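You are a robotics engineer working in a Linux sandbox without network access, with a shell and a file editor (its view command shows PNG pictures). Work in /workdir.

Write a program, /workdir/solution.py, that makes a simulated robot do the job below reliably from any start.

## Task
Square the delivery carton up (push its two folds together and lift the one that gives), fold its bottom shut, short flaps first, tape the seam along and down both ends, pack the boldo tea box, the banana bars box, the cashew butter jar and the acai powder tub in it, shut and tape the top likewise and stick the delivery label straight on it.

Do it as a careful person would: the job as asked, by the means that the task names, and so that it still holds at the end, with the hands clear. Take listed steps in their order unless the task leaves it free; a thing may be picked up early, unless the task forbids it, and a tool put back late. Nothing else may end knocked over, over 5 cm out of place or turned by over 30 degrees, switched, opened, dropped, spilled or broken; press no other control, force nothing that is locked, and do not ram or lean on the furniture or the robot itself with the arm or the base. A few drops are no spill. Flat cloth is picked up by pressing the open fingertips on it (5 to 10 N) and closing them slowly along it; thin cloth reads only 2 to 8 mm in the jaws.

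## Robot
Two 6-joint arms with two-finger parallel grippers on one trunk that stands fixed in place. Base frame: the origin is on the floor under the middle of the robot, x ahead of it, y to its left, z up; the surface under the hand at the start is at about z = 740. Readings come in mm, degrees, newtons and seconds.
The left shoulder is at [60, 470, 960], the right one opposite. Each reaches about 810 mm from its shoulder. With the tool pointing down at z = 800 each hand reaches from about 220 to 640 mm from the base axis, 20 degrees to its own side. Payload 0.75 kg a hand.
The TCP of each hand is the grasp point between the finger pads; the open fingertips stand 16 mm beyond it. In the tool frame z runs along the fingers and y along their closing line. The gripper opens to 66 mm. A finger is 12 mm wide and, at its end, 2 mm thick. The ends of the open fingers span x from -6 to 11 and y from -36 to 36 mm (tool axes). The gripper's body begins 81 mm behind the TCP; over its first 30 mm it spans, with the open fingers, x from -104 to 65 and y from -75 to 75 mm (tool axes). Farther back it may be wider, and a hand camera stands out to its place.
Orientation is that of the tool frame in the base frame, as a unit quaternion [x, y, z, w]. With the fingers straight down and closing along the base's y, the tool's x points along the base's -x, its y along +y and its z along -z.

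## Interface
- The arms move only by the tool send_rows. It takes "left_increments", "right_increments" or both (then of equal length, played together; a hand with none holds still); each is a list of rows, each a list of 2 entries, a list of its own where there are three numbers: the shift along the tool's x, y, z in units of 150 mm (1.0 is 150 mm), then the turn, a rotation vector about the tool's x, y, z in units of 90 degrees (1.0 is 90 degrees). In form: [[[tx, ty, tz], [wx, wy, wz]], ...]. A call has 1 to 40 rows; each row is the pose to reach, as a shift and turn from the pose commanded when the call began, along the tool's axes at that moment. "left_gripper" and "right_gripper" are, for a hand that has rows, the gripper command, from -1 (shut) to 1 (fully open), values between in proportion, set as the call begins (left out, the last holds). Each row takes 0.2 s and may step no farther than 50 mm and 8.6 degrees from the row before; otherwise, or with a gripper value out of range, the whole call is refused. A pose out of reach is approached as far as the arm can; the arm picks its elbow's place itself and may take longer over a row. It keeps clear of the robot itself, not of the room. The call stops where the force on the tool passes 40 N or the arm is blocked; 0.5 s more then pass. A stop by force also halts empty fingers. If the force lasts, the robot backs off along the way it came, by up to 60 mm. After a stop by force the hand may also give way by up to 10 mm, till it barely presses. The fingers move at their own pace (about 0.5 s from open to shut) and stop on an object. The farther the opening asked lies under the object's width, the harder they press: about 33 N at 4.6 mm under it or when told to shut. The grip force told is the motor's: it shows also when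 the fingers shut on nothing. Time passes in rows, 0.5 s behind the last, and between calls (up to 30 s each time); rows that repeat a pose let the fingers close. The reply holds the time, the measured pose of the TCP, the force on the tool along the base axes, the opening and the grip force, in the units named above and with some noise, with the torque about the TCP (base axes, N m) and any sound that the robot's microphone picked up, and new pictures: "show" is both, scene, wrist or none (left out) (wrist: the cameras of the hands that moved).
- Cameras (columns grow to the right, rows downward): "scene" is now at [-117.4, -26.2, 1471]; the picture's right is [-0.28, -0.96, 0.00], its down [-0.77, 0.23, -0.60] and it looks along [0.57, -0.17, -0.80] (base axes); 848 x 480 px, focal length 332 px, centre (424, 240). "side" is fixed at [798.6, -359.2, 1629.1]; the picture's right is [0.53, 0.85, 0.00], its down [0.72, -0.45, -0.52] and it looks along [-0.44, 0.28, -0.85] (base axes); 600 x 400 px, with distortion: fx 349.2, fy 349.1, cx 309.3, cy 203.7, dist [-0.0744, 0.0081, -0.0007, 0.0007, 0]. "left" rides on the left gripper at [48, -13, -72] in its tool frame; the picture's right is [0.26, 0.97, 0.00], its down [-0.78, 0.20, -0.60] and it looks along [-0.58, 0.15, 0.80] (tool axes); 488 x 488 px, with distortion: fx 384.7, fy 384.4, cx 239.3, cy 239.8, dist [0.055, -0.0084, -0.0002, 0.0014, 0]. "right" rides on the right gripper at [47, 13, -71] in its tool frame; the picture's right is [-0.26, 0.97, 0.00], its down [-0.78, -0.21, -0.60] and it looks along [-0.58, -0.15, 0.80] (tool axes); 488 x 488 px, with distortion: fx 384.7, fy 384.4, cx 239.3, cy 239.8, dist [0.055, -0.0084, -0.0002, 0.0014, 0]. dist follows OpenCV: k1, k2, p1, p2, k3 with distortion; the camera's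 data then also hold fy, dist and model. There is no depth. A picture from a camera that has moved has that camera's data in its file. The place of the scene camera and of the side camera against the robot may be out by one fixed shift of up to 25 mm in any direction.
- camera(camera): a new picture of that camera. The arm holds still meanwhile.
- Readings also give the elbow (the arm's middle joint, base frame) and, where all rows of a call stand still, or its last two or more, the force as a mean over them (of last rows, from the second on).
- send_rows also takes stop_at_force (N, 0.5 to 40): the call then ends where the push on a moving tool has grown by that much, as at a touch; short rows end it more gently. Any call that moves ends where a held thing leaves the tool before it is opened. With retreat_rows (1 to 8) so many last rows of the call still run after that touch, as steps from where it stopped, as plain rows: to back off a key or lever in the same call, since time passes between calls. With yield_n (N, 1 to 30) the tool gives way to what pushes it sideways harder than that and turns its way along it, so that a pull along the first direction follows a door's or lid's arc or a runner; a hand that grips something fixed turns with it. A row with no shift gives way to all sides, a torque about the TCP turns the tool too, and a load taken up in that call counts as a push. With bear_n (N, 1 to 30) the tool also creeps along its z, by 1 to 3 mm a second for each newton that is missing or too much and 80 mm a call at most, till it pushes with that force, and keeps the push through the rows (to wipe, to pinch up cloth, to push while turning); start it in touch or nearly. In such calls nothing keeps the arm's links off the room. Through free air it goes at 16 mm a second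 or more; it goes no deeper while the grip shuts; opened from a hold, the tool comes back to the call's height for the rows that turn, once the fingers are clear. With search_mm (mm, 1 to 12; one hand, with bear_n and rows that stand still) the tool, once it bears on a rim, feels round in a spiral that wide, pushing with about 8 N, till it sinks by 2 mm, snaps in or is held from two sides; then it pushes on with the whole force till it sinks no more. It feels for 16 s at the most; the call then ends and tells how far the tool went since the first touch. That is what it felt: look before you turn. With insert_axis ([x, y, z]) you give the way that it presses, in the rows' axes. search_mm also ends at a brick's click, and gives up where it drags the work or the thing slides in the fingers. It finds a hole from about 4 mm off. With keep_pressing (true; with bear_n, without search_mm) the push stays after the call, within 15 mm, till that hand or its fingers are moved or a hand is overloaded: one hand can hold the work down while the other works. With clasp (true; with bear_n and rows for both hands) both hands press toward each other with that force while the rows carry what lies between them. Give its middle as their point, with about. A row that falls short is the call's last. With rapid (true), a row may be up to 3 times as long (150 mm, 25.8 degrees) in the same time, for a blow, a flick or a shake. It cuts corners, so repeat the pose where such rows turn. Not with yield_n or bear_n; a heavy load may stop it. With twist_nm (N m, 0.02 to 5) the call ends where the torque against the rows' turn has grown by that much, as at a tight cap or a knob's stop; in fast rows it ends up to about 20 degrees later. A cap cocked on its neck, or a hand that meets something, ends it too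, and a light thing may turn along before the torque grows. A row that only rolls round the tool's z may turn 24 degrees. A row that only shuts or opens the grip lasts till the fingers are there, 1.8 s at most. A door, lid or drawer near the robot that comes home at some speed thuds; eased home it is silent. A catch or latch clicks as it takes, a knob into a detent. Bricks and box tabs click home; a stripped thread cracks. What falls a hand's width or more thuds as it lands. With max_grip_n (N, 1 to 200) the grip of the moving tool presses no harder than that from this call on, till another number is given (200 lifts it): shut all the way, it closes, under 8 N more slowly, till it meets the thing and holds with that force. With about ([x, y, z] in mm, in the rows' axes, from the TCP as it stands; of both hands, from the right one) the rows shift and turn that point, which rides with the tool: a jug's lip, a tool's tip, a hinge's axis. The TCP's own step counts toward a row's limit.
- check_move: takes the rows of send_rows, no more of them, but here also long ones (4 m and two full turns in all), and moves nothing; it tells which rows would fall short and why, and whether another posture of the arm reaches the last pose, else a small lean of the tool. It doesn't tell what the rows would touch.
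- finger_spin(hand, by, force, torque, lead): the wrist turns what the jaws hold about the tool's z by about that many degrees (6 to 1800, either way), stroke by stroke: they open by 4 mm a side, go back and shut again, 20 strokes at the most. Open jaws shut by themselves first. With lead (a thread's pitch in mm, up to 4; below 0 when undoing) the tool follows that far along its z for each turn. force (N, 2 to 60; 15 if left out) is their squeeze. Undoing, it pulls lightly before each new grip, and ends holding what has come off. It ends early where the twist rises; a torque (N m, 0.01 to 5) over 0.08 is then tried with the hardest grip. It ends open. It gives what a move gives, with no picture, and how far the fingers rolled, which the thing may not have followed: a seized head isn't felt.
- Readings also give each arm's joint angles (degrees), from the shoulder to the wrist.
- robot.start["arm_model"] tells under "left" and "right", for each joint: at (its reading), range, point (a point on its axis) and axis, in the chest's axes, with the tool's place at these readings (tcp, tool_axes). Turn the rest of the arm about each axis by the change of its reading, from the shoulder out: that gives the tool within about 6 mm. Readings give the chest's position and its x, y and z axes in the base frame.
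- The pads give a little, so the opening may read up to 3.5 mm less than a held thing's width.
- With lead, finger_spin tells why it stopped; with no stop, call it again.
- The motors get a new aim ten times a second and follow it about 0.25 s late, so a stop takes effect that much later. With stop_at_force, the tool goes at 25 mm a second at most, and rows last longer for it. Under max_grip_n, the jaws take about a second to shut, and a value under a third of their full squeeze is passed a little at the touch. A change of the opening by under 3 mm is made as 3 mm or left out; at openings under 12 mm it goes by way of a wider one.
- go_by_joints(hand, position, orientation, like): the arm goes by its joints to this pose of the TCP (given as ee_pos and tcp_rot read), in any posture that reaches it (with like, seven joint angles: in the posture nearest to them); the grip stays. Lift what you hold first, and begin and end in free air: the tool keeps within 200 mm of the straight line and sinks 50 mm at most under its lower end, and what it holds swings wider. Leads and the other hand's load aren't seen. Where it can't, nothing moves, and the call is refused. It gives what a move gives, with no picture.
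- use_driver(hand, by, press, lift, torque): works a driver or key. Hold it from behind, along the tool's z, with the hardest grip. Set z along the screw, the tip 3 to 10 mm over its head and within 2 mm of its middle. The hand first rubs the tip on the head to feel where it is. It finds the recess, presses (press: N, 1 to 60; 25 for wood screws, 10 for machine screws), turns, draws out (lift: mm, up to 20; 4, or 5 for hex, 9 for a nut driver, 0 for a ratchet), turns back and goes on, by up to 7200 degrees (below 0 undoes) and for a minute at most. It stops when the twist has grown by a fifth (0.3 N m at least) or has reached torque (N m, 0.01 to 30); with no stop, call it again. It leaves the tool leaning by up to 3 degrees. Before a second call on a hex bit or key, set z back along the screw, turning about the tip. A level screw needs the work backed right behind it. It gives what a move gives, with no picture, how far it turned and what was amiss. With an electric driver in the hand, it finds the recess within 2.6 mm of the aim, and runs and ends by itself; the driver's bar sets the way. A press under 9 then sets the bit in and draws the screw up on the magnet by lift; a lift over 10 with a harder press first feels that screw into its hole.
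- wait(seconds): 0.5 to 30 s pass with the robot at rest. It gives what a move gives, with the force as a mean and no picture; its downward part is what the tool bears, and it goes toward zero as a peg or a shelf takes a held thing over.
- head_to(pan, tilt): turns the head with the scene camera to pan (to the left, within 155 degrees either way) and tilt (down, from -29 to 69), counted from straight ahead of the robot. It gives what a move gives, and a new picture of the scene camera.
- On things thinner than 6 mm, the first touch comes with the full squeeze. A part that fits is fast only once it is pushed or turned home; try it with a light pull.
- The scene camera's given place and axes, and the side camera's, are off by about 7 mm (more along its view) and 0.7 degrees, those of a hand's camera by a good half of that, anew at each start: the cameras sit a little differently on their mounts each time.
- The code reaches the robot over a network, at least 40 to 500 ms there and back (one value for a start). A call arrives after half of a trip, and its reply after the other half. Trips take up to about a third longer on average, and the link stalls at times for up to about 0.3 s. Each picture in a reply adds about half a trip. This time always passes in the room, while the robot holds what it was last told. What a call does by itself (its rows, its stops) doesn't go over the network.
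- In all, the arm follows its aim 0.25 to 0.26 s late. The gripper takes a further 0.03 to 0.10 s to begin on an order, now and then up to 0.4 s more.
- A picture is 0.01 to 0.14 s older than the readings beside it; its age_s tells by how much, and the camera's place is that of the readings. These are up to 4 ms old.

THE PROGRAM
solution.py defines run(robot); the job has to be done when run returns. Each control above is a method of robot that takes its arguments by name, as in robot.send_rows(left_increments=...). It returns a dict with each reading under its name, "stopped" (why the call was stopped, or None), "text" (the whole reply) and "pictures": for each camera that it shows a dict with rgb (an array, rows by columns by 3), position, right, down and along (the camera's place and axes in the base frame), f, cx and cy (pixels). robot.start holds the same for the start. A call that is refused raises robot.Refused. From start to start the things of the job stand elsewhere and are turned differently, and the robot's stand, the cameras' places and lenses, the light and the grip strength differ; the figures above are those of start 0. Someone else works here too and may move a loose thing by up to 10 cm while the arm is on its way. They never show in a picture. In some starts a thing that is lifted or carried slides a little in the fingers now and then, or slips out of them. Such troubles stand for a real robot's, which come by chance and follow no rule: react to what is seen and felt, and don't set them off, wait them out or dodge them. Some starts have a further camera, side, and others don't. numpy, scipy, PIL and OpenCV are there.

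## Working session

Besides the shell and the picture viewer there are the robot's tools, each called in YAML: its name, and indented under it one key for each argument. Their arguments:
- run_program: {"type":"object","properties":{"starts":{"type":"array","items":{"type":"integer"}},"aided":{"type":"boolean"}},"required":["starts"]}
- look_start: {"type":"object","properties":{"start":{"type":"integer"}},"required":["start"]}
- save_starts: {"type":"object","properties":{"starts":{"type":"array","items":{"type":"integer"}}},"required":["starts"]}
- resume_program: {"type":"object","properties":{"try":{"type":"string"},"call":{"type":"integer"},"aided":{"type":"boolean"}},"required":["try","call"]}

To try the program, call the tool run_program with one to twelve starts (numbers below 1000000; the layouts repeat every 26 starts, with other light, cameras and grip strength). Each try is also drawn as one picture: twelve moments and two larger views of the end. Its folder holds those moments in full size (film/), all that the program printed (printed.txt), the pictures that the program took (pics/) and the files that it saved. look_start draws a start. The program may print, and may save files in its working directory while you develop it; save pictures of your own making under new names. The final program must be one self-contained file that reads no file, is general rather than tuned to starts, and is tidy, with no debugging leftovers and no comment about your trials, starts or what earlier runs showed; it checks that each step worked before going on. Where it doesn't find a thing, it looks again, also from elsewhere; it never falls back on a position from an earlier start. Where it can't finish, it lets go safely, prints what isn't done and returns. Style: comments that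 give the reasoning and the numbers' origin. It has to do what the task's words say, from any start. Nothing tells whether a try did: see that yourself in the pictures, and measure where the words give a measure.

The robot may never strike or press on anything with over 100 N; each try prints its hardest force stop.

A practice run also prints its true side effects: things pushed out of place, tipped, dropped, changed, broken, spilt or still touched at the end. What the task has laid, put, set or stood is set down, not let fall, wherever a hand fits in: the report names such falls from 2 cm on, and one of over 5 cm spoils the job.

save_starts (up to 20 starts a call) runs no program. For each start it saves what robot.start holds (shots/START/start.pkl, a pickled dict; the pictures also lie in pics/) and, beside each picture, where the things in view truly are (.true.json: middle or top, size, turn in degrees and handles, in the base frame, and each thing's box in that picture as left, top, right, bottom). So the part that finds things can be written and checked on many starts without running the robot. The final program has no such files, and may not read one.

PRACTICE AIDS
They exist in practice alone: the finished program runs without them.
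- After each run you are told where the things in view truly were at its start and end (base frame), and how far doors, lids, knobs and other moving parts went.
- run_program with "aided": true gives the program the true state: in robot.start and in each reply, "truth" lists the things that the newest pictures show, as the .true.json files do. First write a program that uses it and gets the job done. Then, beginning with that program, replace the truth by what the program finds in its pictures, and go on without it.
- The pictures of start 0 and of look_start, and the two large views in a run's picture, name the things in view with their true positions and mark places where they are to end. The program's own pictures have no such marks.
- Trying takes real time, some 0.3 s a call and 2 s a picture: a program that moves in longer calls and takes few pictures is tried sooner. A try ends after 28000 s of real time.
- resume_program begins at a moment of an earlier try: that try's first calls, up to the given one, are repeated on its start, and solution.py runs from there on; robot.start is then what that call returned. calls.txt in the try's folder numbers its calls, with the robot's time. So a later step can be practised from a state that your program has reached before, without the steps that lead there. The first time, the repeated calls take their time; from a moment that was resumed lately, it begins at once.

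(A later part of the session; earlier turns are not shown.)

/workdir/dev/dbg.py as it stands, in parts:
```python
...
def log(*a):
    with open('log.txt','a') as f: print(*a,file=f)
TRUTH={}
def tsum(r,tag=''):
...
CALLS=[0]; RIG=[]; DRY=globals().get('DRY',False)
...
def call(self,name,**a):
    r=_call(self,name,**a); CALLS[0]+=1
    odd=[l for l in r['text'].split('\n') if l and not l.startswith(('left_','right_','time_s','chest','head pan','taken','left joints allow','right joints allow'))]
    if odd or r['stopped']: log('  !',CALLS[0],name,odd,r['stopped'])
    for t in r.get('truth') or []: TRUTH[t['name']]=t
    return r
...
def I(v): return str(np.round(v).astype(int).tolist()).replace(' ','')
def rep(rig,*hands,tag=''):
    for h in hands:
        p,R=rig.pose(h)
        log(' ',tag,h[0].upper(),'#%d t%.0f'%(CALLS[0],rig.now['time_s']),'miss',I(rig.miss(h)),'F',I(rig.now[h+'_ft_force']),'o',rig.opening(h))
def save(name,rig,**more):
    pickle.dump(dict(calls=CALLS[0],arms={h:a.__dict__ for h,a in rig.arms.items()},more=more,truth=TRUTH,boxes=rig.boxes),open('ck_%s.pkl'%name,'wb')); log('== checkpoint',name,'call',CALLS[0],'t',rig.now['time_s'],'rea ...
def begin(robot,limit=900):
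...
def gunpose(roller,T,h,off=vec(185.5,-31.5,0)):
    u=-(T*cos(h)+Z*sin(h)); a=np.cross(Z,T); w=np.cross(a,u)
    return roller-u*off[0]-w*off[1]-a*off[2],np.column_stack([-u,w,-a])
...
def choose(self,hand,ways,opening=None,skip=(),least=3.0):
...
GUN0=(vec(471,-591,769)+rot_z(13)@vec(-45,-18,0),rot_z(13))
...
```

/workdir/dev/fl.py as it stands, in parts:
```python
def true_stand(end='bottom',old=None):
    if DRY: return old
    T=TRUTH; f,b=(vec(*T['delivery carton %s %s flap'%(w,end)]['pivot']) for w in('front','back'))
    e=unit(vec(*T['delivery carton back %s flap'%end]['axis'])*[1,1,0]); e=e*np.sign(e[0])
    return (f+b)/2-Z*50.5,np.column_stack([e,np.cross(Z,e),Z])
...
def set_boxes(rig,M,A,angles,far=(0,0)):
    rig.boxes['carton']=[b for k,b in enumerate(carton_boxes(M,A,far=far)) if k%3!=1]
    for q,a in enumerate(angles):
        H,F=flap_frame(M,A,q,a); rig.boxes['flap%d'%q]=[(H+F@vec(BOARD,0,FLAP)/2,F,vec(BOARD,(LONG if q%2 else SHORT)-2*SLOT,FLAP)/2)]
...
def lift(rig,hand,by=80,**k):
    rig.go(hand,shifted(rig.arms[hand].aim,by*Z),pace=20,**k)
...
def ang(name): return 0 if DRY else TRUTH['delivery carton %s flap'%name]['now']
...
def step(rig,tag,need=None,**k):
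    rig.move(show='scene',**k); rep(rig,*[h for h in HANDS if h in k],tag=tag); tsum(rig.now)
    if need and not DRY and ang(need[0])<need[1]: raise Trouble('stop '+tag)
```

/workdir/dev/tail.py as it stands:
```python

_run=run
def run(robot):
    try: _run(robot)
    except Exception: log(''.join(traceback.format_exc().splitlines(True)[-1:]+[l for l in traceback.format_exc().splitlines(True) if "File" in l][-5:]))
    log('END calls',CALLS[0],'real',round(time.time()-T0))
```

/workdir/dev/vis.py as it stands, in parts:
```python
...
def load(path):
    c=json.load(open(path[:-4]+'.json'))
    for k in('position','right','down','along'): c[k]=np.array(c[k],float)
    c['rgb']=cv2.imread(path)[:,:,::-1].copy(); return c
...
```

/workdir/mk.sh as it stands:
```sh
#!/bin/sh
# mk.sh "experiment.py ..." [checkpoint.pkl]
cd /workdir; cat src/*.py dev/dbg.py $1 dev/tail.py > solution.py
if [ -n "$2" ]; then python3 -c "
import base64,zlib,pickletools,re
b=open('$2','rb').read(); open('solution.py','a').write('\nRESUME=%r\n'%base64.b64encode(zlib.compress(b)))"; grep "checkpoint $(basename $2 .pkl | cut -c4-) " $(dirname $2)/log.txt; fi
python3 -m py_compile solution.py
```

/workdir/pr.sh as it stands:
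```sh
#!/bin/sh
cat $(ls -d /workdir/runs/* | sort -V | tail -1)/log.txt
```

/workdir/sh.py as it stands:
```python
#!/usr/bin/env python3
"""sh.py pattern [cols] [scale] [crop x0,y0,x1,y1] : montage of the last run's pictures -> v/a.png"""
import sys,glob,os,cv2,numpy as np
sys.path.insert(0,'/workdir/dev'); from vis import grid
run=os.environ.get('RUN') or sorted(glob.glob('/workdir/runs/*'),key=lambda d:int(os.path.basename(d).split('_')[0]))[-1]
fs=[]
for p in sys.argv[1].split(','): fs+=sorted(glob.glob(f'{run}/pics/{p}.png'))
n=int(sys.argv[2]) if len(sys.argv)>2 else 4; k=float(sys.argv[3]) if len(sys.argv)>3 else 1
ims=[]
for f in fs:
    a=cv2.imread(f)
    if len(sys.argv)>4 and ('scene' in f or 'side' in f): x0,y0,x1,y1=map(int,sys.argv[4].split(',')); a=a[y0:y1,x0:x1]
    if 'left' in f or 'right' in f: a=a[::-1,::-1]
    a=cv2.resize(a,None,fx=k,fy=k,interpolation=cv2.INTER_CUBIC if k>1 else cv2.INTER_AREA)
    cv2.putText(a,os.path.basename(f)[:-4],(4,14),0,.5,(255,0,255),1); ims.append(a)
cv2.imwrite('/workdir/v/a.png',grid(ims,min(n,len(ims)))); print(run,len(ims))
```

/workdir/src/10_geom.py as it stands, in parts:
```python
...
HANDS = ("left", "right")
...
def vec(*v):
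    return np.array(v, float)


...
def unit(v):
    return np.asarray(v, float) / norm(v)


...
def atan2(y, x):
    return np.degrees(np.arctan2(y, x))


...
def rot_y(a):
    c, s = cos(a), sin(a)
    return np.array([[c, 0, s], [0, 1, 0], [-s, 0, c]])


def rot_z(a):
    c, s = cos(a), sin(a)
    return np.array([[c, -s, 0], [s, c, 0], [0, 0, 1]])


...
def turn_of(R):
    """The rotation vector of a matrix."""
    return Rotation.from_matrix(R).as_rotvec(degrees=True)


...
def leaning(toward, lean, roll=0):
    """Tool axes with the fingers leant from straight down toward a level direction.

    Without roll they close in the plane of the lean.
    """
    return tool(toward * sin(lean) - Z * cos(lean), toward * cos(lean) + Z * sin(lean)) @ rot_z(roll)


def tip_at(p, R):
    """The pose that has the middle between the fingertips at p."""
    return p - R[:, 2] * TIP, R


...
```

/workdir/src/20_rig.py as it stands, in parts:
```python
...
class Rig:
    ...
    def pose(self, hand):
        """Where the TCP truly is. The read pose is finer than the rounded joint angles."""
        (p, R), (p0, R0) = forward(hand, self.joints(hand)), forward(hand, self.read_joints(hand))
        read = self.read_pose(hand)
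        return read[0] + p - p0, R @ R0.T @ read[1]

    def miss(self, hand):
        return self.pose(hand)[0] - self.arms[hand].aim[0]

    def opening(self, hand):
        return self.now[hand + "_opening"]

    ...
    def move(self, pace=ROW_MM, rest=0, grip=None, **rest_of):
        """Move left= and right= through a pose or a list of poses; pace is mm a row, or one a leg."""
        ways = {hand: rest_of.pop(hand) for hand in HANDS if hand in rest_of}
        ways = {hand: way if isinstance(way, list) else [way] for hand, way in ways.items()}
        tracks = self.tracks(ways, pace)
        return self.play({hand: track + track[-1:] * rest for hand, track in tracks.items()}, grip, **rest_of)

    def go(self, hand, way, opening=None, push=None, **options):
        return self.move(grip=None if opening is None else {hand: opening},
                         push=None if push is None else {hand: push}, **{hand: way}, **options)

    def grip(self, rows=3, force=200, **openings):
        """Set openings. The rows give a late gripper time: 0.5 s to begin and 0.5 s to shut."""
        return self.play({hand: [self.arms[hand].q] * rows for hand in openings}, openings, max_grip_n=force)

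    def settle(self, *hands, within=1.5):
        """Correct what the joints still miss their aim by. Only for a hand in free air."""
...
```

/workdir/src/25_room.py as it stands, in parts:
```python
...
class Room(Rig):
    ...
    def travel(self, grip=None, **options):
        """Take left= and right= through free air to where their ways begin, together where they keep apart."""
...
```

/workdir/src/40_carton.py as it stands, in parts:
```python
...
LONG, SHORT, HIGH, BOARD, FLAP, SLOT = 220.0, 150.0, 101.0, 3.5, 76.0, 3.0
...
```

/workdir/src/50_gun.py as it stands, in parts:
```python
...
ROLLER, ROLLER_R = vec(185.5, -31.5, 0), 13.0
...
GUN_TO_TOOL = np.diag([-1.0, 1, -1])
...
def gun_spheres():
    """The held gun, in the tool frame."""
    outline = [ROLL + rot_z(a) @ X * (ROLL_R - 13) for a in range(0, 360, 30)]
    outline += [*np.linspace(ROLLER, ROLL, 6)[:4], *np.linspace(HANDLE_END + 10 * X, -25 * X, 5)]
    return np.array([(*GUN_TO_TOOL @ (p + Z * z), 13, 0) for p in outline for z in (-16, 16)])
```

View /workdir/v/a.png

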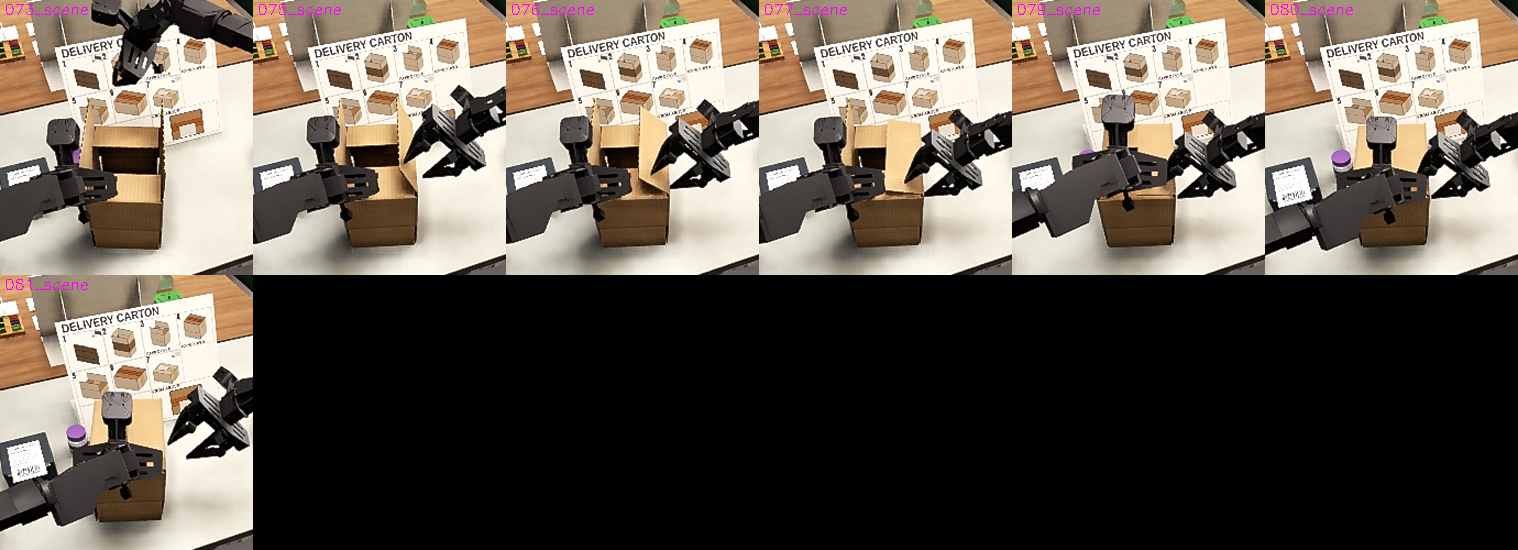

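```bash
cd /workdir; cat > dev/tp.py <<'E'
def hold_ways(M,A,along=-85,leans=(45,52,38),opening=54):
    top=M+Z*(HIGH/2+BOARD/2+4)+A[:,0]*along
    return [[tip_at(top+Z*z,leaning(A[:,0],l,r)) for z in(75,50,0)] for l in leans for r in(90,)]
def take_gun(rig):
    g,G=GUN0; R=G@GUN_TO_TOOL
    w=rig.choose('right',[[(g+Z*z,R) for z in(90,0)]],45,('table',)); rig.travel(right=w,grip=dict(right=45)); rig.settle('right')
    rig.go('right',w[1],pace=20); rig.grip(right=0); rig.arms['right'].load=.35; rig.held['right']=gun_spheres()
    rig.go('right',[(g+20*Z,R),(g+150*Z,R)],pace=[6,25])
def G(S,along,z,h,y=0):
    M,A=S; return gunpose(M+A@vec(along,y,HIGH/2+BOARD/2+z),-A[:,0],h)
SEEN=set()
def gstep(rig,tag,cams=(),**k):
    rig.move(show='both',**k); rep(rig,*[h for h in HANDS if h in k],tag=tag); tsum(rig.now); T=list(rig.now['truth'])
    for c in cams: T+=rig.call('camera',camera=c)['truth']
    for t in T:
        if 'tape' in t['name'] and 'gun' not in t['name']: log('   TAPE',t)
E
cat > dev/e26.py <<'E'
def run(robot):
    rig,m=begin(robot,1800); S=m['S']; del rig.boxes['leaflet']
    lift(rig,'left',70,show='scene'); tsum(rig.now); S=true_stand(old=S); set_boxes(rig,*S,(88,50,88,50))
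    L=rig.choose('left',hold_ways(*S),54,('flap0','flap1','flap2','flap3','carton')); log(L[0][1][:,0])
    rig.travel(left=L,grip=dict(left=54)); step(rig,'hold',('front bottom',80),left=L[1:],pace=[20,8],push=dict(left=-20*Z)); S=true_stand(old=S); set_boxes(rig,*S,(90,)*4)
    take_gun(rig); E=LONG/2+BOARD+13; e=S[1][:,0]
    w=rig.choose('right',[[G(S,E+25,-50,h),G(S,E,-50,h),G(S,E,0,h),G(S,100,13,h),G(S,-110,13,70),G(S,-E,-50,55)] for h in(105,100,95)],22,('flap0','flap1','flap2','flap3','carton','left'))
    rig.travel(right=w); rig.settle('right'); save('gun',rig,S=S)
    gstep(rig,'touch',('side',),right=w[1],pace=8,push=dict(right=-8*e))
    gstep(rig,'up',('side',),right=w[2],pace=8,push=dict(right=-8*e))
    gstep(rig,'over',('side',),right=[G(S,E-4,9,105),G(S,110,13,105),G(S,50,13,100)],pace=8,push=dict(right=-10*Z))
E
./mk.sh "dev/fl.py dev/tp.py dev/e26.py" runs/045_start0/ck_shut.pkl; ./dry.py
```

```text
== checkpoint shut call 57 t 141.0 real 99
  chose left [1] of 3 gap 37 [ 75.  46.  43. 133. -67.  69.]
[ 0.6 -0.2  0.8]
  chose right [0] of 1 gap 7 [-22.  18. 106.  -0.  56. -35.]
  chose right [2] of 3 gap 95 [ 9. 43. 63. 98. 66. 77.]
== checkpoint gun call 67 t 28.0 real 0
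END calls 73 real 0
```

resume_program:
  try: "045_start0"
  call: 57
  aided: true

```text
start 0: the program ran to its end; ended at 180 s after 19 calls; force stops 0; side effects: ord carton back bottom is still touched; ord carton front bottom is still touched; ord gun is still touched; picture: runs/046_start0/film.png
truly, at the start (base frame, mm): boldo tea box middle [259.0, 185.0, 770.0], turned 67.0 degrees; delivery carton inside top [339.0, -188.0, 818.0], turned -92.0 degrees; banana bars box middle [415.0, 50.0, 761.0], turned -15.0 degrees; cashew butter jar middle [389.0, 217.0, 773.0], turned 52.0 degrees; acai powder tub middle [558.0, -55.0, 777.0], turned 93.0 degrees; delivery label middle [535.0, 95.0, 815.0], turned -87.0 degrees; label feeder middle [561.0, 96.0, 777.0], turned -87.0 degrees; delivery carton back wall middle [379.0, -339.0, 751.0], turned to 178.0 degrees (shut 90.0, open 0.0); delivery carton back top flap middle [467.0, -342.0, 751.0], turned to 0.0 degrees (shut 90.0, open 0.0); delivery carton back bottom flap middle [290.0, -336.0, 751.0], turned to 0.0 degrees (shut 90.0, open 0.0); delivery carton left bottom flap middle [300.0, -152.0, 748.0], turned to 0.0 degrees (shut 90.0, open 0.0); delivery carton left wall middle [385.0, -154.0, 748.0], turned to 2.0 degrees (shut 90.0, open 0.0); delivery carton front top flap middle [472.0, -193.0, 742.0], turned to 0.0 degrees (shut 90.0, open 0.0); delivery carton front bottom flap middle [295.0, -187.0, 742.0], turned to 0.0 degrees (shut 90.0, open 0.0); delivery carton left top flap middle [470.0, -157.0, 748.0], turned to 0.0 degrees (shut 90.0, open 0.0); leaflet middle [736.0, -259.0, 873.0], turned -87.0 degrees
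truly, at the end (base frame, mm): delivery carton middle [458.0, -56.0, 876.0], turned 166.0 degrees; boldo tea box middle [259.0, 185.0, 770.0], turned 67.0 degrees; delivery carton inside top [435.0, -129.0, 921.0], turned 166.0 degrees; banana bars box middle [428.0, 299.0, 761.0], turned -15.0 degrees; cashew butter jar middle [389.0, 217.0, 773.0], turned 52.0 degrees; acai powder tub middle [600.0, -35.0, 777.0], turned 92.0 degrees; delivery label middle [535.0, 95.0, 815.0], turned -87.0 degrees; delivery carton right bottom flap middle [364.0, -111.0, 916.0], turned to 90.0 degrees (shut 90.0, open 0.0); delivery carton right wall middle [332.0, -103.0, 865.0], turned to 90.1 degrees (shut 90.0, open 0.0); green tape gun middle [597.0, -186.0, 1053.0], turned 32.0 degrees; delivery carton back bottom flap middle [426.0, -167.0, 926.0], turned to 90.3 degrees (shut 90.0, open 0.0); delivery carton front bottom flap middle [444.0, -91.0, 927.0], turned to 89.2 degrees (shut 90.0, open 0.0); delivery carton back wall middle [421.0, -205.0, 876.0], turned to 89.9 degrees (shut 90.0, open 0.0); delivery carton right top flap middle [340.0, -105.0, 781.0], turned to 0.0 degrees (shut 90.0, open 0.0); delivery carton left bottom flap middle [506.0, -147.0, 930.0], turned to 90.0 degrees (shut 90.0, open 0.0); delivery carton left wall middle [547.0, -158.0, 887.0], turned to 90.1 degrees (shut 90.0, open 0.0)
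truly, parts that move: delivery carton back wall turns from 90 (shut) to 0 (open) degrees: 178 at the start, 87.6 to 178 on the way, 89.9 at the end; delivery carton back top flap turns from 90 (shut) to 0 (open) degrees: 0 at the start, 0 to 4.3 on the way, 1 at the end; delivery carton back bottom flap turns from 90 (shut) to 0 (open) degrees: 0 at the start, -1.5 to 90.3 on the way, 90.3 at the end; delivery carton left bottom flap turns from 90 (shut) to 0 (open) degrees: 0 at the start, 0 to 90 on the way, 90 at the end; delivery carton left wall turns from 90 (shut) to 0 (open) degrees: 2 at the start, 2 to 92.4 on the way, 90.1 at the end; delivery carton front top flap turns from 90 (shut) to 0 (open) degrees: 0 at the start, -2.1 to 5.2 on the way, -0 at the end; delivery carton front bottom flap turns from 90 (shut) to 0 (open) degrees: 0 at the start, 0 to 89.2 on the way, 89.2 at the end; delivery carton left top flap turns from 90 (shut) to 0 (open) degrees: 0 at the start, 0 to 0 on the way, 0 at the end
```

```bash
cd /workdir; ./pr.sh | cut -c1-230; ./sh.py '*right,*side' 3 1
```

```text
  TRUE  in[452, -134, 911] y166 C[471, -60, 866] y166 tilt90 W=90 B:l87,r86,f46,b50 T:l?,r0,f?,b1 
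[ 0.6 -0.2  0.8]
  hold L #62 t155 miss [-1,0,-3] F [2,-9,16] o 53.7
  TRUE  in[452, -134, 911] y166 C[471, -59, 866] y166 tilt90 W=90 B:l90,r90,f88,b90 T:l?,r0,f0,b1 
== checkpoint gun call 70 t 171.4 real 114
  touch R #71 t173 miss [-9,10,2] F [22,3,-7] o 21.7
  TRUE  in[452, -133, 911] y166 C[471, -59, 866] y166 tilt90 W=90 B:l90,r90,f89,b90 T:l?,r0,f?,b? 
  up R #73 t175 miss [-9,10,2] F [6,1,-10] o 21.7
  TRUE  in[452, -133, 911] y166 C[471, -59, 866] y166 tilt90 W=90 B:l90,r90,f89,b90 T:l?,r0,f?,b1 
  ! 75 send_rows ['heard: rip, rip'] None
  over R #75 t180 miss [13,-18,-11] F [22,1,-5] o 23.5
  TRUE  in[435, -129, 921] y166 C[458, -56, 876] y166 tilt90 W=90 B:l90,r90,f89,b90 T:l?,r0,f?,b? 
END calls 76 real 144
/workdir/runs/046_start0 6
```

View /workdir/v/a.png

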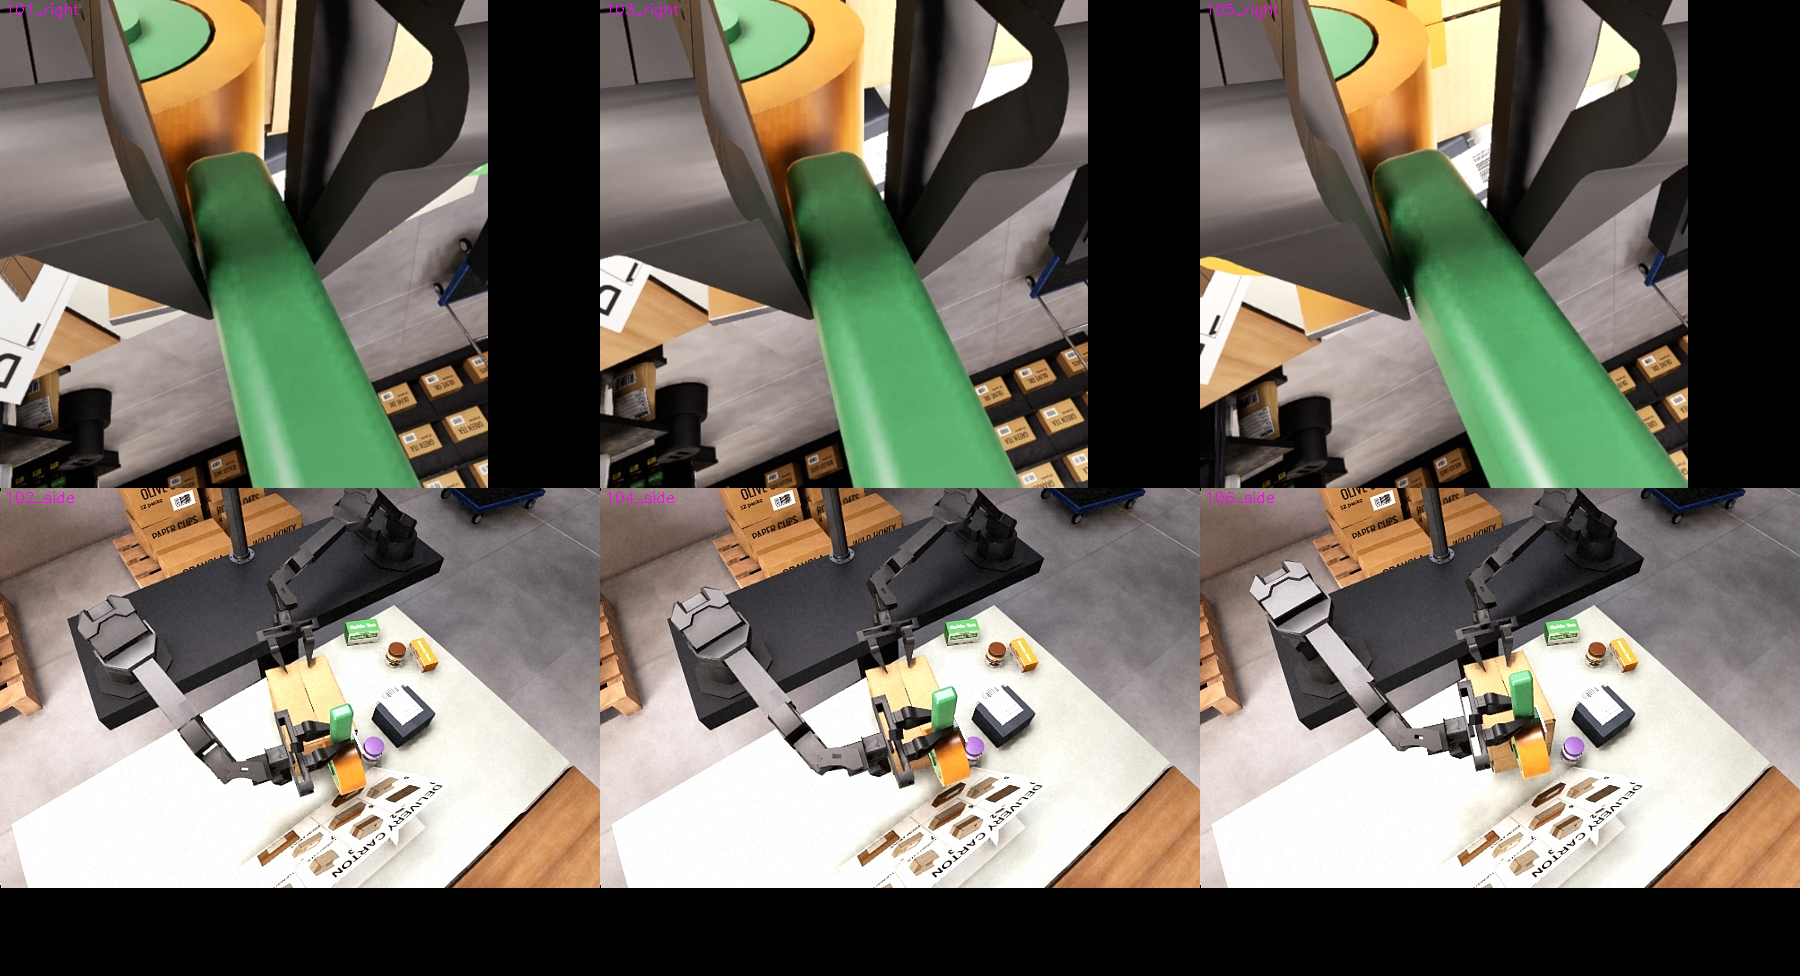

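```bash
cd /workdir; ./sh.py '*scene' 5 2 380,20,540,200; cp v/a.png v/b.png; ./sh.py '*right,*side' 3 1; ls runs/046_start0/film
```

```text
/workdir/runs/046_start0 6
/workdir/runs/046_start0 6
00_123s.png
01_130s.png
02_138s.png
03_141s.png
04_143s.png
05_152s.png
06_155s.png
07_165s.png
08_173s.png
09_175s.png
10_180s.png
11_180s.png
```

View /workdir/v/b.png

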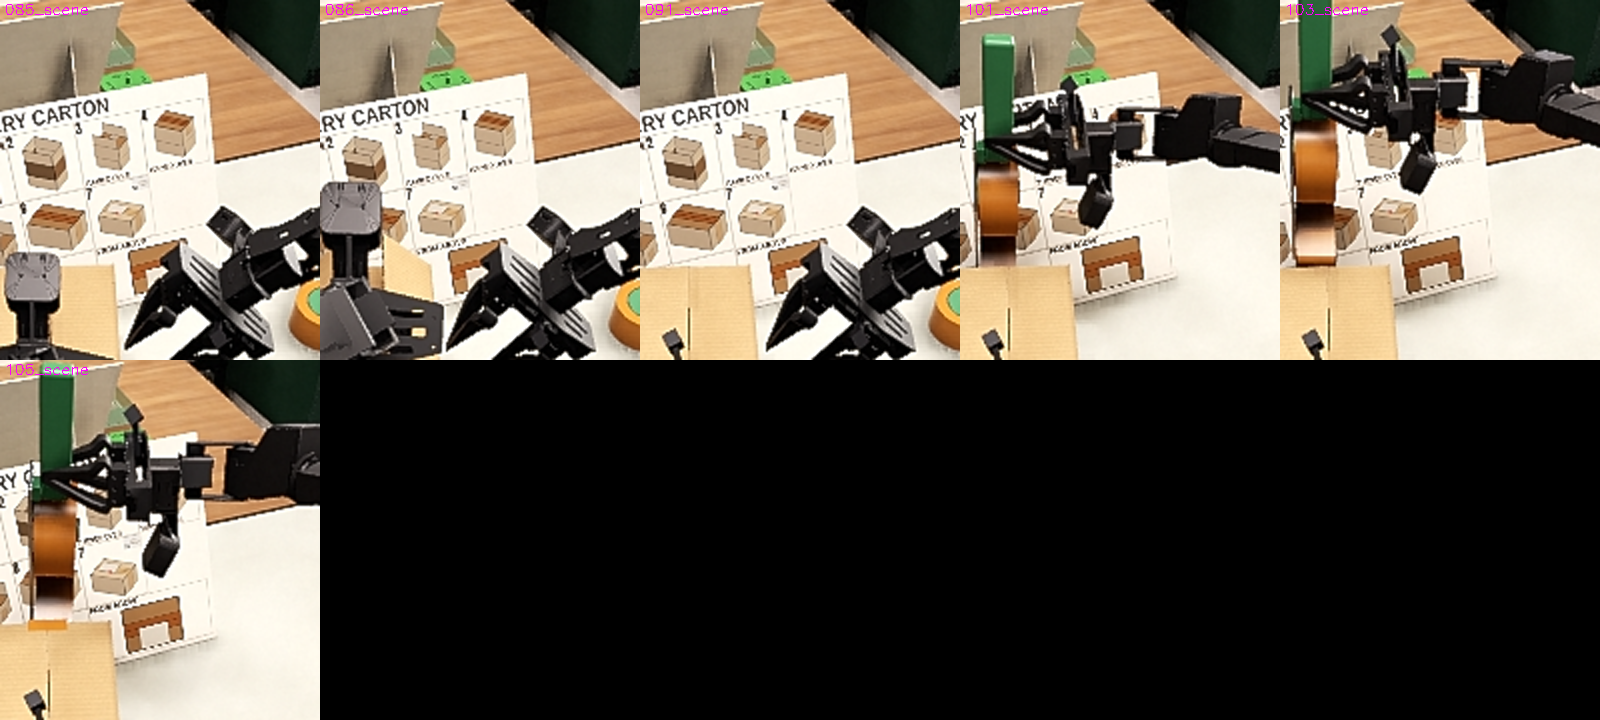

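```bash
cd /workdir
python3 -c "
import json,glob
for f in glob.glob('shots/0/pics/*.true.json'):
  for t in json.load(open(f))['things']:
    if 'gun' in t['name']: print(f,t)"; grep -h "gun" runs/046_start0/pics/10[1-6]*.json | head -3; cat runs/046_start0/calls.txt | tail -8 | cut -c1-200; ls runs/0*/pics/*left.png | awk -F/ '{print $2}' | uniq -c
```

```text
69 170.6 s send_rows
70 171.4 s send_rows
71 172.9 s send_rows
72 173.1 s camera
73 175.2 s send_rows
74 175.4 s camera
75 179.5 s send_rows
76 179.8 s camera
     37 006_start0
      1 007_start0
      1 008_start0
      1 009_start0
      1 010_start0
      1 011_start0
      2 012_start0
      1 013_start0
      1 017_start0
      1 018_start0
      1 019_start0
      8 020_start0
      6 021_start0
      5 022_start0
      1 023_start0
      1 024_start0
      1 025_start0
      1 026_start0
      1 027_start0
```

```bash
cd /workdir; python3 -c "
import pickle
d=pickle.load(open('runs/046_start0/ck_gun.pkl','rb')); print([t for n,t in d['truth'].items() if 'gun' in n]); print([n for n in d['truth']])
import json,glob
for f in glob.glob('shots/[1-3]/pics/*.true.json'):
  for t in json.load(open(f))['things']:
    if 'gun' in t['name']: print(f,t)
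"; RUN=runs/020_start0 ./sh.py '*left' 4 .8
```

```text
[{'name': 'green tape gun', 'centre': [658.0, -185.0, 1008.0], 'size': [307.0, 125.0, 58.0], 'yaw': 129.0, 'tilt': 94, 'foot_top_z': [847.0, 1168.0], 'handles': [[649.0, -190.0, 1102.0]]}]
['delivery carton', 'boldo tea box', 'delivery carton inside', 'banana bars box', 'cashew butter jar', 'acai powder tub', 'delivery label', 'delivery carton right bottom flap', 'delivery carton right wall', 'delivery carton front bottom flap', 'delivery carton back bottom flap', 'delivery carton back wall', 'delivery carton right top flap', 'delivery carton left bottom flap', 'delivery carton front top flap', 'delivery carton back top flap', 'delivery carton left wall', 'label feeder', 'delivery carton left top flap', 'leaflet', 'green tape gun']
runs/020_start0 8
```

View /workdir/v/a.png

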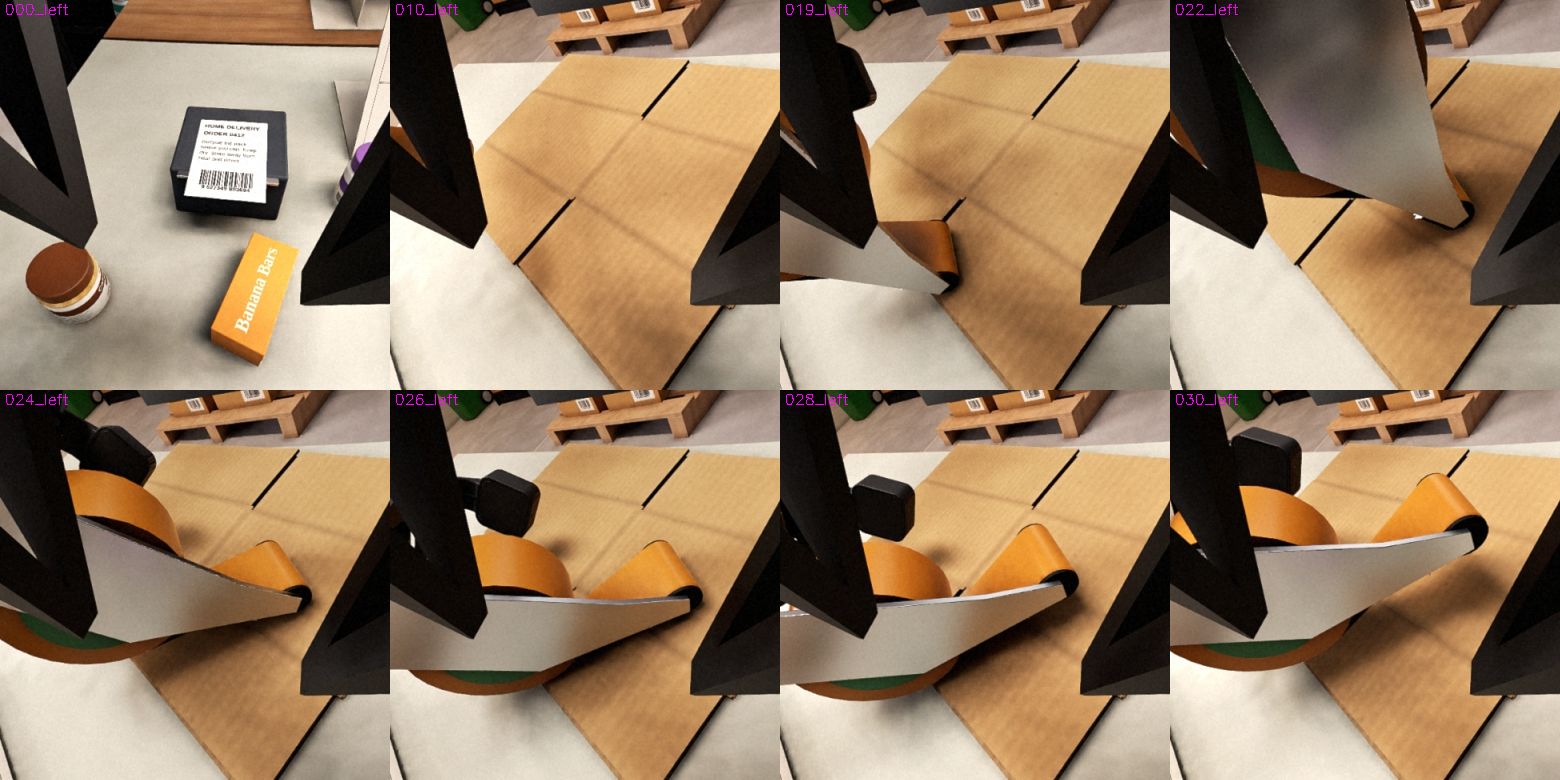

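```bash
cd /workdir; python3 - <<'E'
s=open('dev/tp.py').read(); s=s[:s.index("SEEN=")]
s+='''def gun_true(rig):
    t=TRUTH['green tape gun']; p,R=rig.pose('right'); Gm=R@GUN_TO_TOOL; c,h=vec(*t['centre']),vec(*t['handles'][0])
    d=Gm.T@(c-h); twist=atan2(d[1],np.hypot(d[0],d[2]))-atan2(18,93); droop=atan2(-d[2],d[0]); A=Gm@rot_y(droop)@rot_z(twist)
    return c+A@vec(140.5,-49.5,0),twist,droop,A
def carton_true(end='bottom'):
    T=TRUTH; g=lambda w,k='pivot':vec(*T['delivery carton %s %s flap'%(w,end)][k])
    e=unit(g('back','axis')); e=e*np.sign(e[0]); n=g('front')-g('back'); n=unit(n-e*(n@e)); n=n*np.sign(np.cross(e,n)[2])
    return (g('front')+g('back'))/2+BOARD/2*Z,np.column_stack([e,n,np.cross(e,n)])
END=['bottom']
def gstep(rig,tag,cams=(),show='scene',**k):
    rig.move(show=show,**k)
    if DRY: return
    T=list(rig.now['truth'])
    for c in cams: T+=rig.call('camera',camera=c)['truth']
    O,A=carton_true(END[0]); r,tw,dr,_=gun_true(rig); p,R=rig.pose('right'); r0=p+R@GUN_TO_TOOL@ROLLER; pa,Ra=rig.arms['right'].aim
    log(tag,'#%d'%CALLS[0],'aim',I(A.T@(pa+Ra@GUN_TO_TOOL@ROLLER-O)),'hand',I(A.T@(r0-O)),'true',I(A.T@(r-O)),'tw %.0f dr %.0f'%(tw,dr),'F',I(A.T@rig.now['right_ft_force']),'Mz %.2f'%(R[:,2]@rig.now['right_moment']),'o',rig.opening('right'),'| C',I(O),I(turn_of(A)),'Lmiss',I(A.T@rig.miss('left')),'flaps',I([ang('front '+END[0]),ang('back '+END[0])]))
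    for t in T:
        if 'tape' in t['name'] and 'gun' not in t['name']: log('   TAPE',t)
'''
open('dev/tp.py','w').write(s)
open('dev/e26.py','w').write('''def run(robot):
    rig,m=begin(robot,1800); S=m['S']; rig.held['right']=gun_spheres(); E=LONG/2+BOARD+13; e=S[1][:,0]
    for d in(15,5,-5,-15,-25): gstep(rig,'d%d'%d,right=G(S,E+d,-50,95,-12),pace=8)
    for z in(-42,-30,-15): gstep(rig,'z%d'%z,right=G(S,E-25,z,95,-12),pace=5)
''')
E
./mk.sh "dev/fl.py dev/tp.py dev/e26.py" runs/046_start0/ck_gun.pkl; ./dry.py
```

```text
== checkpoint gun call 70 t 171.4 real 114
END calls 78 real 0
```

resume_program:
  try: "046_start0"
  call: 70
  aided: true

```text
start 0: the program ran to its end; ended at 181 s after 8 calls; force stops 0; side effects: ord carton back bottom is still touched; ord carton front bottom is still touched; ord gun is still touched; picture: runs/047_start0/film.png
truly, at the start (base frame, mm): boldo tea box middle [259.0, 185.0, 770.0], turned 67.0 degrees; delivery carton inside top [339.0, -188.0, 818.0], turned -92.0 degrees; banana bars box middle [415.0, 50.0, 761.0], turned -15.0 degrees; cashew butter jar middle [389.0, 217.0, 773.0], turned 52.0 degrees; acai powder tub middle [558.0, -55.0, 777.0], turned 93.0 degrees; delivery label middle [535.0, 95.0, 815.0], turned -87.0 degrees; label feeder middle [561.0, 96.0, 777.0], turned -87.0 degrees; delivery carton back wall middle [379.0, -339.0, 751.0], turned to 178.0 degrees (shut 90.0, open 0.0); delivery carton back top flap middle [467.0, -342.0, 751.0], turned to 0.0 degrees (shut 90.0, open 0.0); delivery carton back bottom flap middle [290.0, -336.0, 751.0], turned to 0.0 degrees (shut 90.0, open 0.0); delivery carton left bottom flap middle [300.0, -152.0, 748.0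], turned to 0.0 degrees (shut 90.0, open 0.0); delivery carton left wall middle [385.0, -154.0, 748.0], turned to 2.0 degrees (shut 90.0, open 0.0); delivery carton front top flap middle [472.0, -193.0, 742.0], turned to 0.0 degrees (shut 90.0, open 0.0); delivery carton front bottom flap middle [295.0, -187.0, 742.0], turned to 0.0 degrees (shut 90.0, open 0.0); delivery carton left top flap middle [470.0, -157.0, 748.0], turned to 0.0 degrees (shut 90.0, open 0.0); leaflet middle [736.0, -259.0, 873.0], turned -87.0 degrees
truly, at the end (base frame, mm): delivery carton middle [468.0, -59.0, 869.0], turned 165.0 degrees; boldo tea box middle [259.0, 185.0, 770.0], turned 67.0 degrees; delivery carton inside top [448.0, -133.0, 914.0], turned 165.0 degrees; banana bars box middle [428.0, 299.0, 761.0], turned -15.0 degrees; cashew butter jar middle [389.0, 217.0, 773.0], turned 52.0 degrees; acai powder tub middle [600.0, -35.0, 777.0], turned 92.0 degrees; delivery label middle [535.0, 95.0, 815.0], turned -87.0 degrees; delivery carton right bottom flap middle [377.0, -114.0, 914.0], turned to 90.0 degrees (shut 90.0, open 0.0); delivery carton right wall middle [341.0, -105.0, 866.0], turned to 90.1 degrees (shut 90.0, open 0.0); green tape gun middle [615.0, -200.0, 1042.0], turned 175.0 degrees; delivery carton back bottom flap middle [439.0, -170.0, 919.0], turned to 90.3 degrees (shut 90.0, open 0.0); delivery carton front bottom flap middle [457.0, -95.0, 920.0], turned to 89.1 degrees (shut 90.0, open 0.0); delivery carton back wall middle [430.0, -208.0, 869.0], turned to 89.9 degrees (shut 90.0, open 0.0); delivery carton right top flap middle [343.0, -106.0, 781.0], turned to 0.0 degrees (shut 90.0, open 0.0); delivery carton left bottom flap middle [519.0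, -151.0, 918.0], turned to 90.0 degrees (shut 90.0, open 0.0); delivery carton back top flap middle [433.0, -207.0, 780.0], turned to 1.0 degrees (shut 90.0, open 0.0)
truly, parts that move: delivery carton back wall turns from 90 (shut) to 0 (open) degrees: 178 at the start, 88.4 to 178 on the way, 89.9 at the end; delivery carton back top flap turns from 90 (shut) to 0 (open) degrees: 0 at the start, 0 to 4.3 on the way, 1 at the end; delivery carton back bottom flap turns from 90 (shut) to 0 (open) degrees: 0 at the start, 0 to 90.3 on the way, 90.3 at the end; delivery carton left bottom flap turns from 90 (shut) to 0 (open) degrees: 0 at the start, 0 to 90 on the way, 90 at the end; delivery carton left wall turns from 90 (shut) to 0 (open) degrees: 2 at the start, 2 to 91.6 on the way, 90.1 at the end; delivery carton front top flap turns from 90 (shut) to 0 (open) degrees: 0 at the start, 0 to 0 on the way, 0 at the end; delivery carton front bottom flap turns from 90 (shut) to 0 (open) degrees: 0 at the start, 0 to 89.1 on the way, 89.1 at the end; delivery carton left top flap turns from 90 (shut) to 0 (open) degrees: 0 at the start, 0 to 0 on the way, 0 at the end
```

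```bash
cd /workdir; ./pr.sh | cut -c1-230
```

```text
d15 #71 aim [141,-12,-50] hand [141,-12,-50] true [142,-16,-47] tw -0 dr -0 F [18,9,-8] Mz -0.01 o 21.7 | C [452,-134,919] [0,0,-14] Lmiss [0,0,-3] flaps [89,90]
d5 #72 aim [132,-12,-50] hand [131,-11,-50] true [133,-13,-47] tw 0 dr 0 F [19,9,-8] Mz 0.02 o 21.7 | C [452,-134,919] [0,0,-14] Lmiss [0,0,-3] flaps [89,90]
d-5 #73 aim [121,-12,-50] hand [125,-13,-51] true [125,-17,-48] tw -0 dr -0 F [19,8,-8] Mz -0.10 o 21.7 | C [452,-134,919] [0,0,-14] Lmiss [0,0,-3] flaps [89,90]
d-15 #74 aim [112,-12,-50] hand [124,-17,-51] true [127,-20,-48] tw 0 dr 0 F [19,8,-8] Mz -0.45 o 21.7 | C [452,-134,919] [0,0,-14] Lmiss [0,0,-3] flaps [89,90]
d-25 #75 aim [101,-12,-51] hand [121,-20,-51] true [125,-24,-49] tw 1 dr -0 F [20,6,-8] Mz -0.65 o 21.7 | C [452,-134,920] [0,0,-14] Lmiss [0,0,-3] flaps [89,90]
z-42 #76 aim [103,-12,-45] hand [121,-21,-49] true [124,-23,-46] tw 0 dr 0 F [6,0,-11] Mz -0.51 o 21.7 | C [450,-134,921] [0,-1,-14] Lmiss [0,0,-3] flaps [89,90]
z-30 #77 aim [104,-12,-34] hand [121,-21,-38] true [126,-23,-37] tw 1 dr 0 F [7,1,-13] Mz -0.49 o 21.7 | C [449,-133,921] [0,-1,-14] Lmiss [0,0,-3] flaps [89,90]
z-15 #78 aim [105,-12,-20] hand [122,-21,-23] true [125,-23,-21] tw 1 dr -0 F [6,1,-13] Mz -0.41 o 21.7 | C [448,-132,922] [0,-1,-14] Lmiss [0,0,-3] flaps [89,90]
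END calls 78 real 98
```

```bash
cd /workdir; python3 -c "
import cv2
a=cv2.imread('runs/046_start0/film.png'); print(a.shape); h=a.shape[0]; cv2.imwrite('v/a.png',a[int(h*.55):])"
```

```text
(1000, 1280, 3)
```

View /workdir/v/a.png

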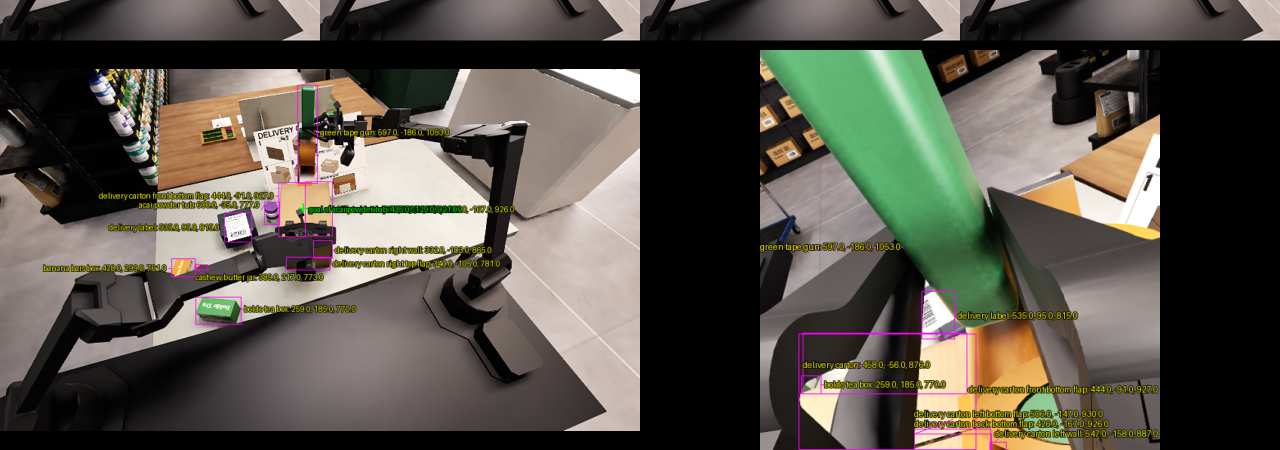

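```bash
cd /workdir; python3 - <<'E'
import cv2,sys,numpy as np; sys.path.insert(0,'dev'); from vis import grid
r='runs/046_start0/pics/'
a=cv2.imread(r+'105_right.png')[::-1,::-1][0:170,150:330]; b=cv2.imread(r+'106_side.png')[170:320,230:390]; c=cv2.imread(r+'105_scene.png')[110:210,355:465]
cv2.imwrite('v/a.png',np.hstack([cv2.resize(x,(int(420*x.shape[1]/x.shape[0]),420),interpolation=cv2.INTER_CUBIC) for x in(a,b,c)]))
E
```

```text
(no output)
```

View /workdir/v/a.png

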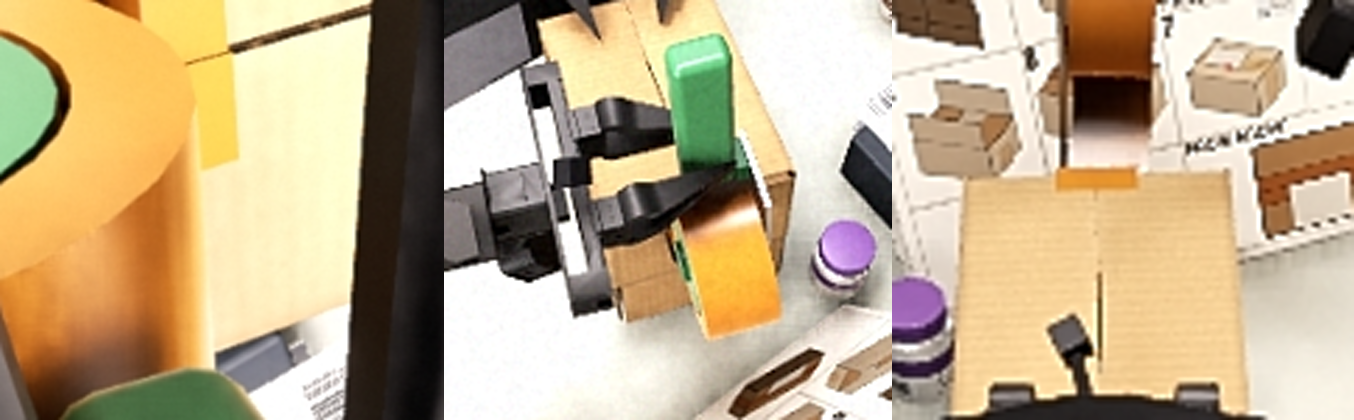

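```bash
cd /workdir; cat > dev/e26.py <<'E'
def run(robot):
    rig,m=begin(robot,1800); S=m['S']; rig.held['right']=gun_spheres(); E=LONG/2+BOARD+13; e=S[1][:,0]; L=rig.arms['left'].aim
    for f in(4,7,10): gstep(rig,'f%d'%f,right=G(S,E-2-f*.5,-52,95),left=L,pace=8,push=dict(right=-f*e,left=f*e-22*Z))
    for z in(-40,-20,0): gstep(rig,'z%d'%z,right=G(S,E-6,z,95),left=L,pace=5,push=dict(right=-10*e+5*Z,left=10*e-22*Z))
    gstep(rig,'edge',right=G(S,E-6,16,95),left=L,pace=5,push=dict(right=5*Z,left=-22*Z))
    gstep(rig,'on',right=[G(S,108,16,100),G(S,100,10,100)],left=[L]*2,pace=5,push=dict(right=-3*Z,left=-22*Z))
    for al,f in((80,5),(50,10),(10,15)): gstep(rig,'top%d'%f,right=G(S,al,10,100),left=L,pace=8,push=dict(right=-f*Z-3*e,left=-22*Z))
    save('half',rig,S=S)
    gstep(rig,'lift',('side',),right=G(S,10,50,100),pace=8)
E
./mk.sh "dev/fl.py dev/tp.py dev/e26.py" runs/046_start0/ck_gun.pkl; ./dry.py
```

```text
== checkpoint gun call 70 t 171.4 real 114
== checkpoint half call 81 t 16.2 real 0
END calls 82 real 0
```

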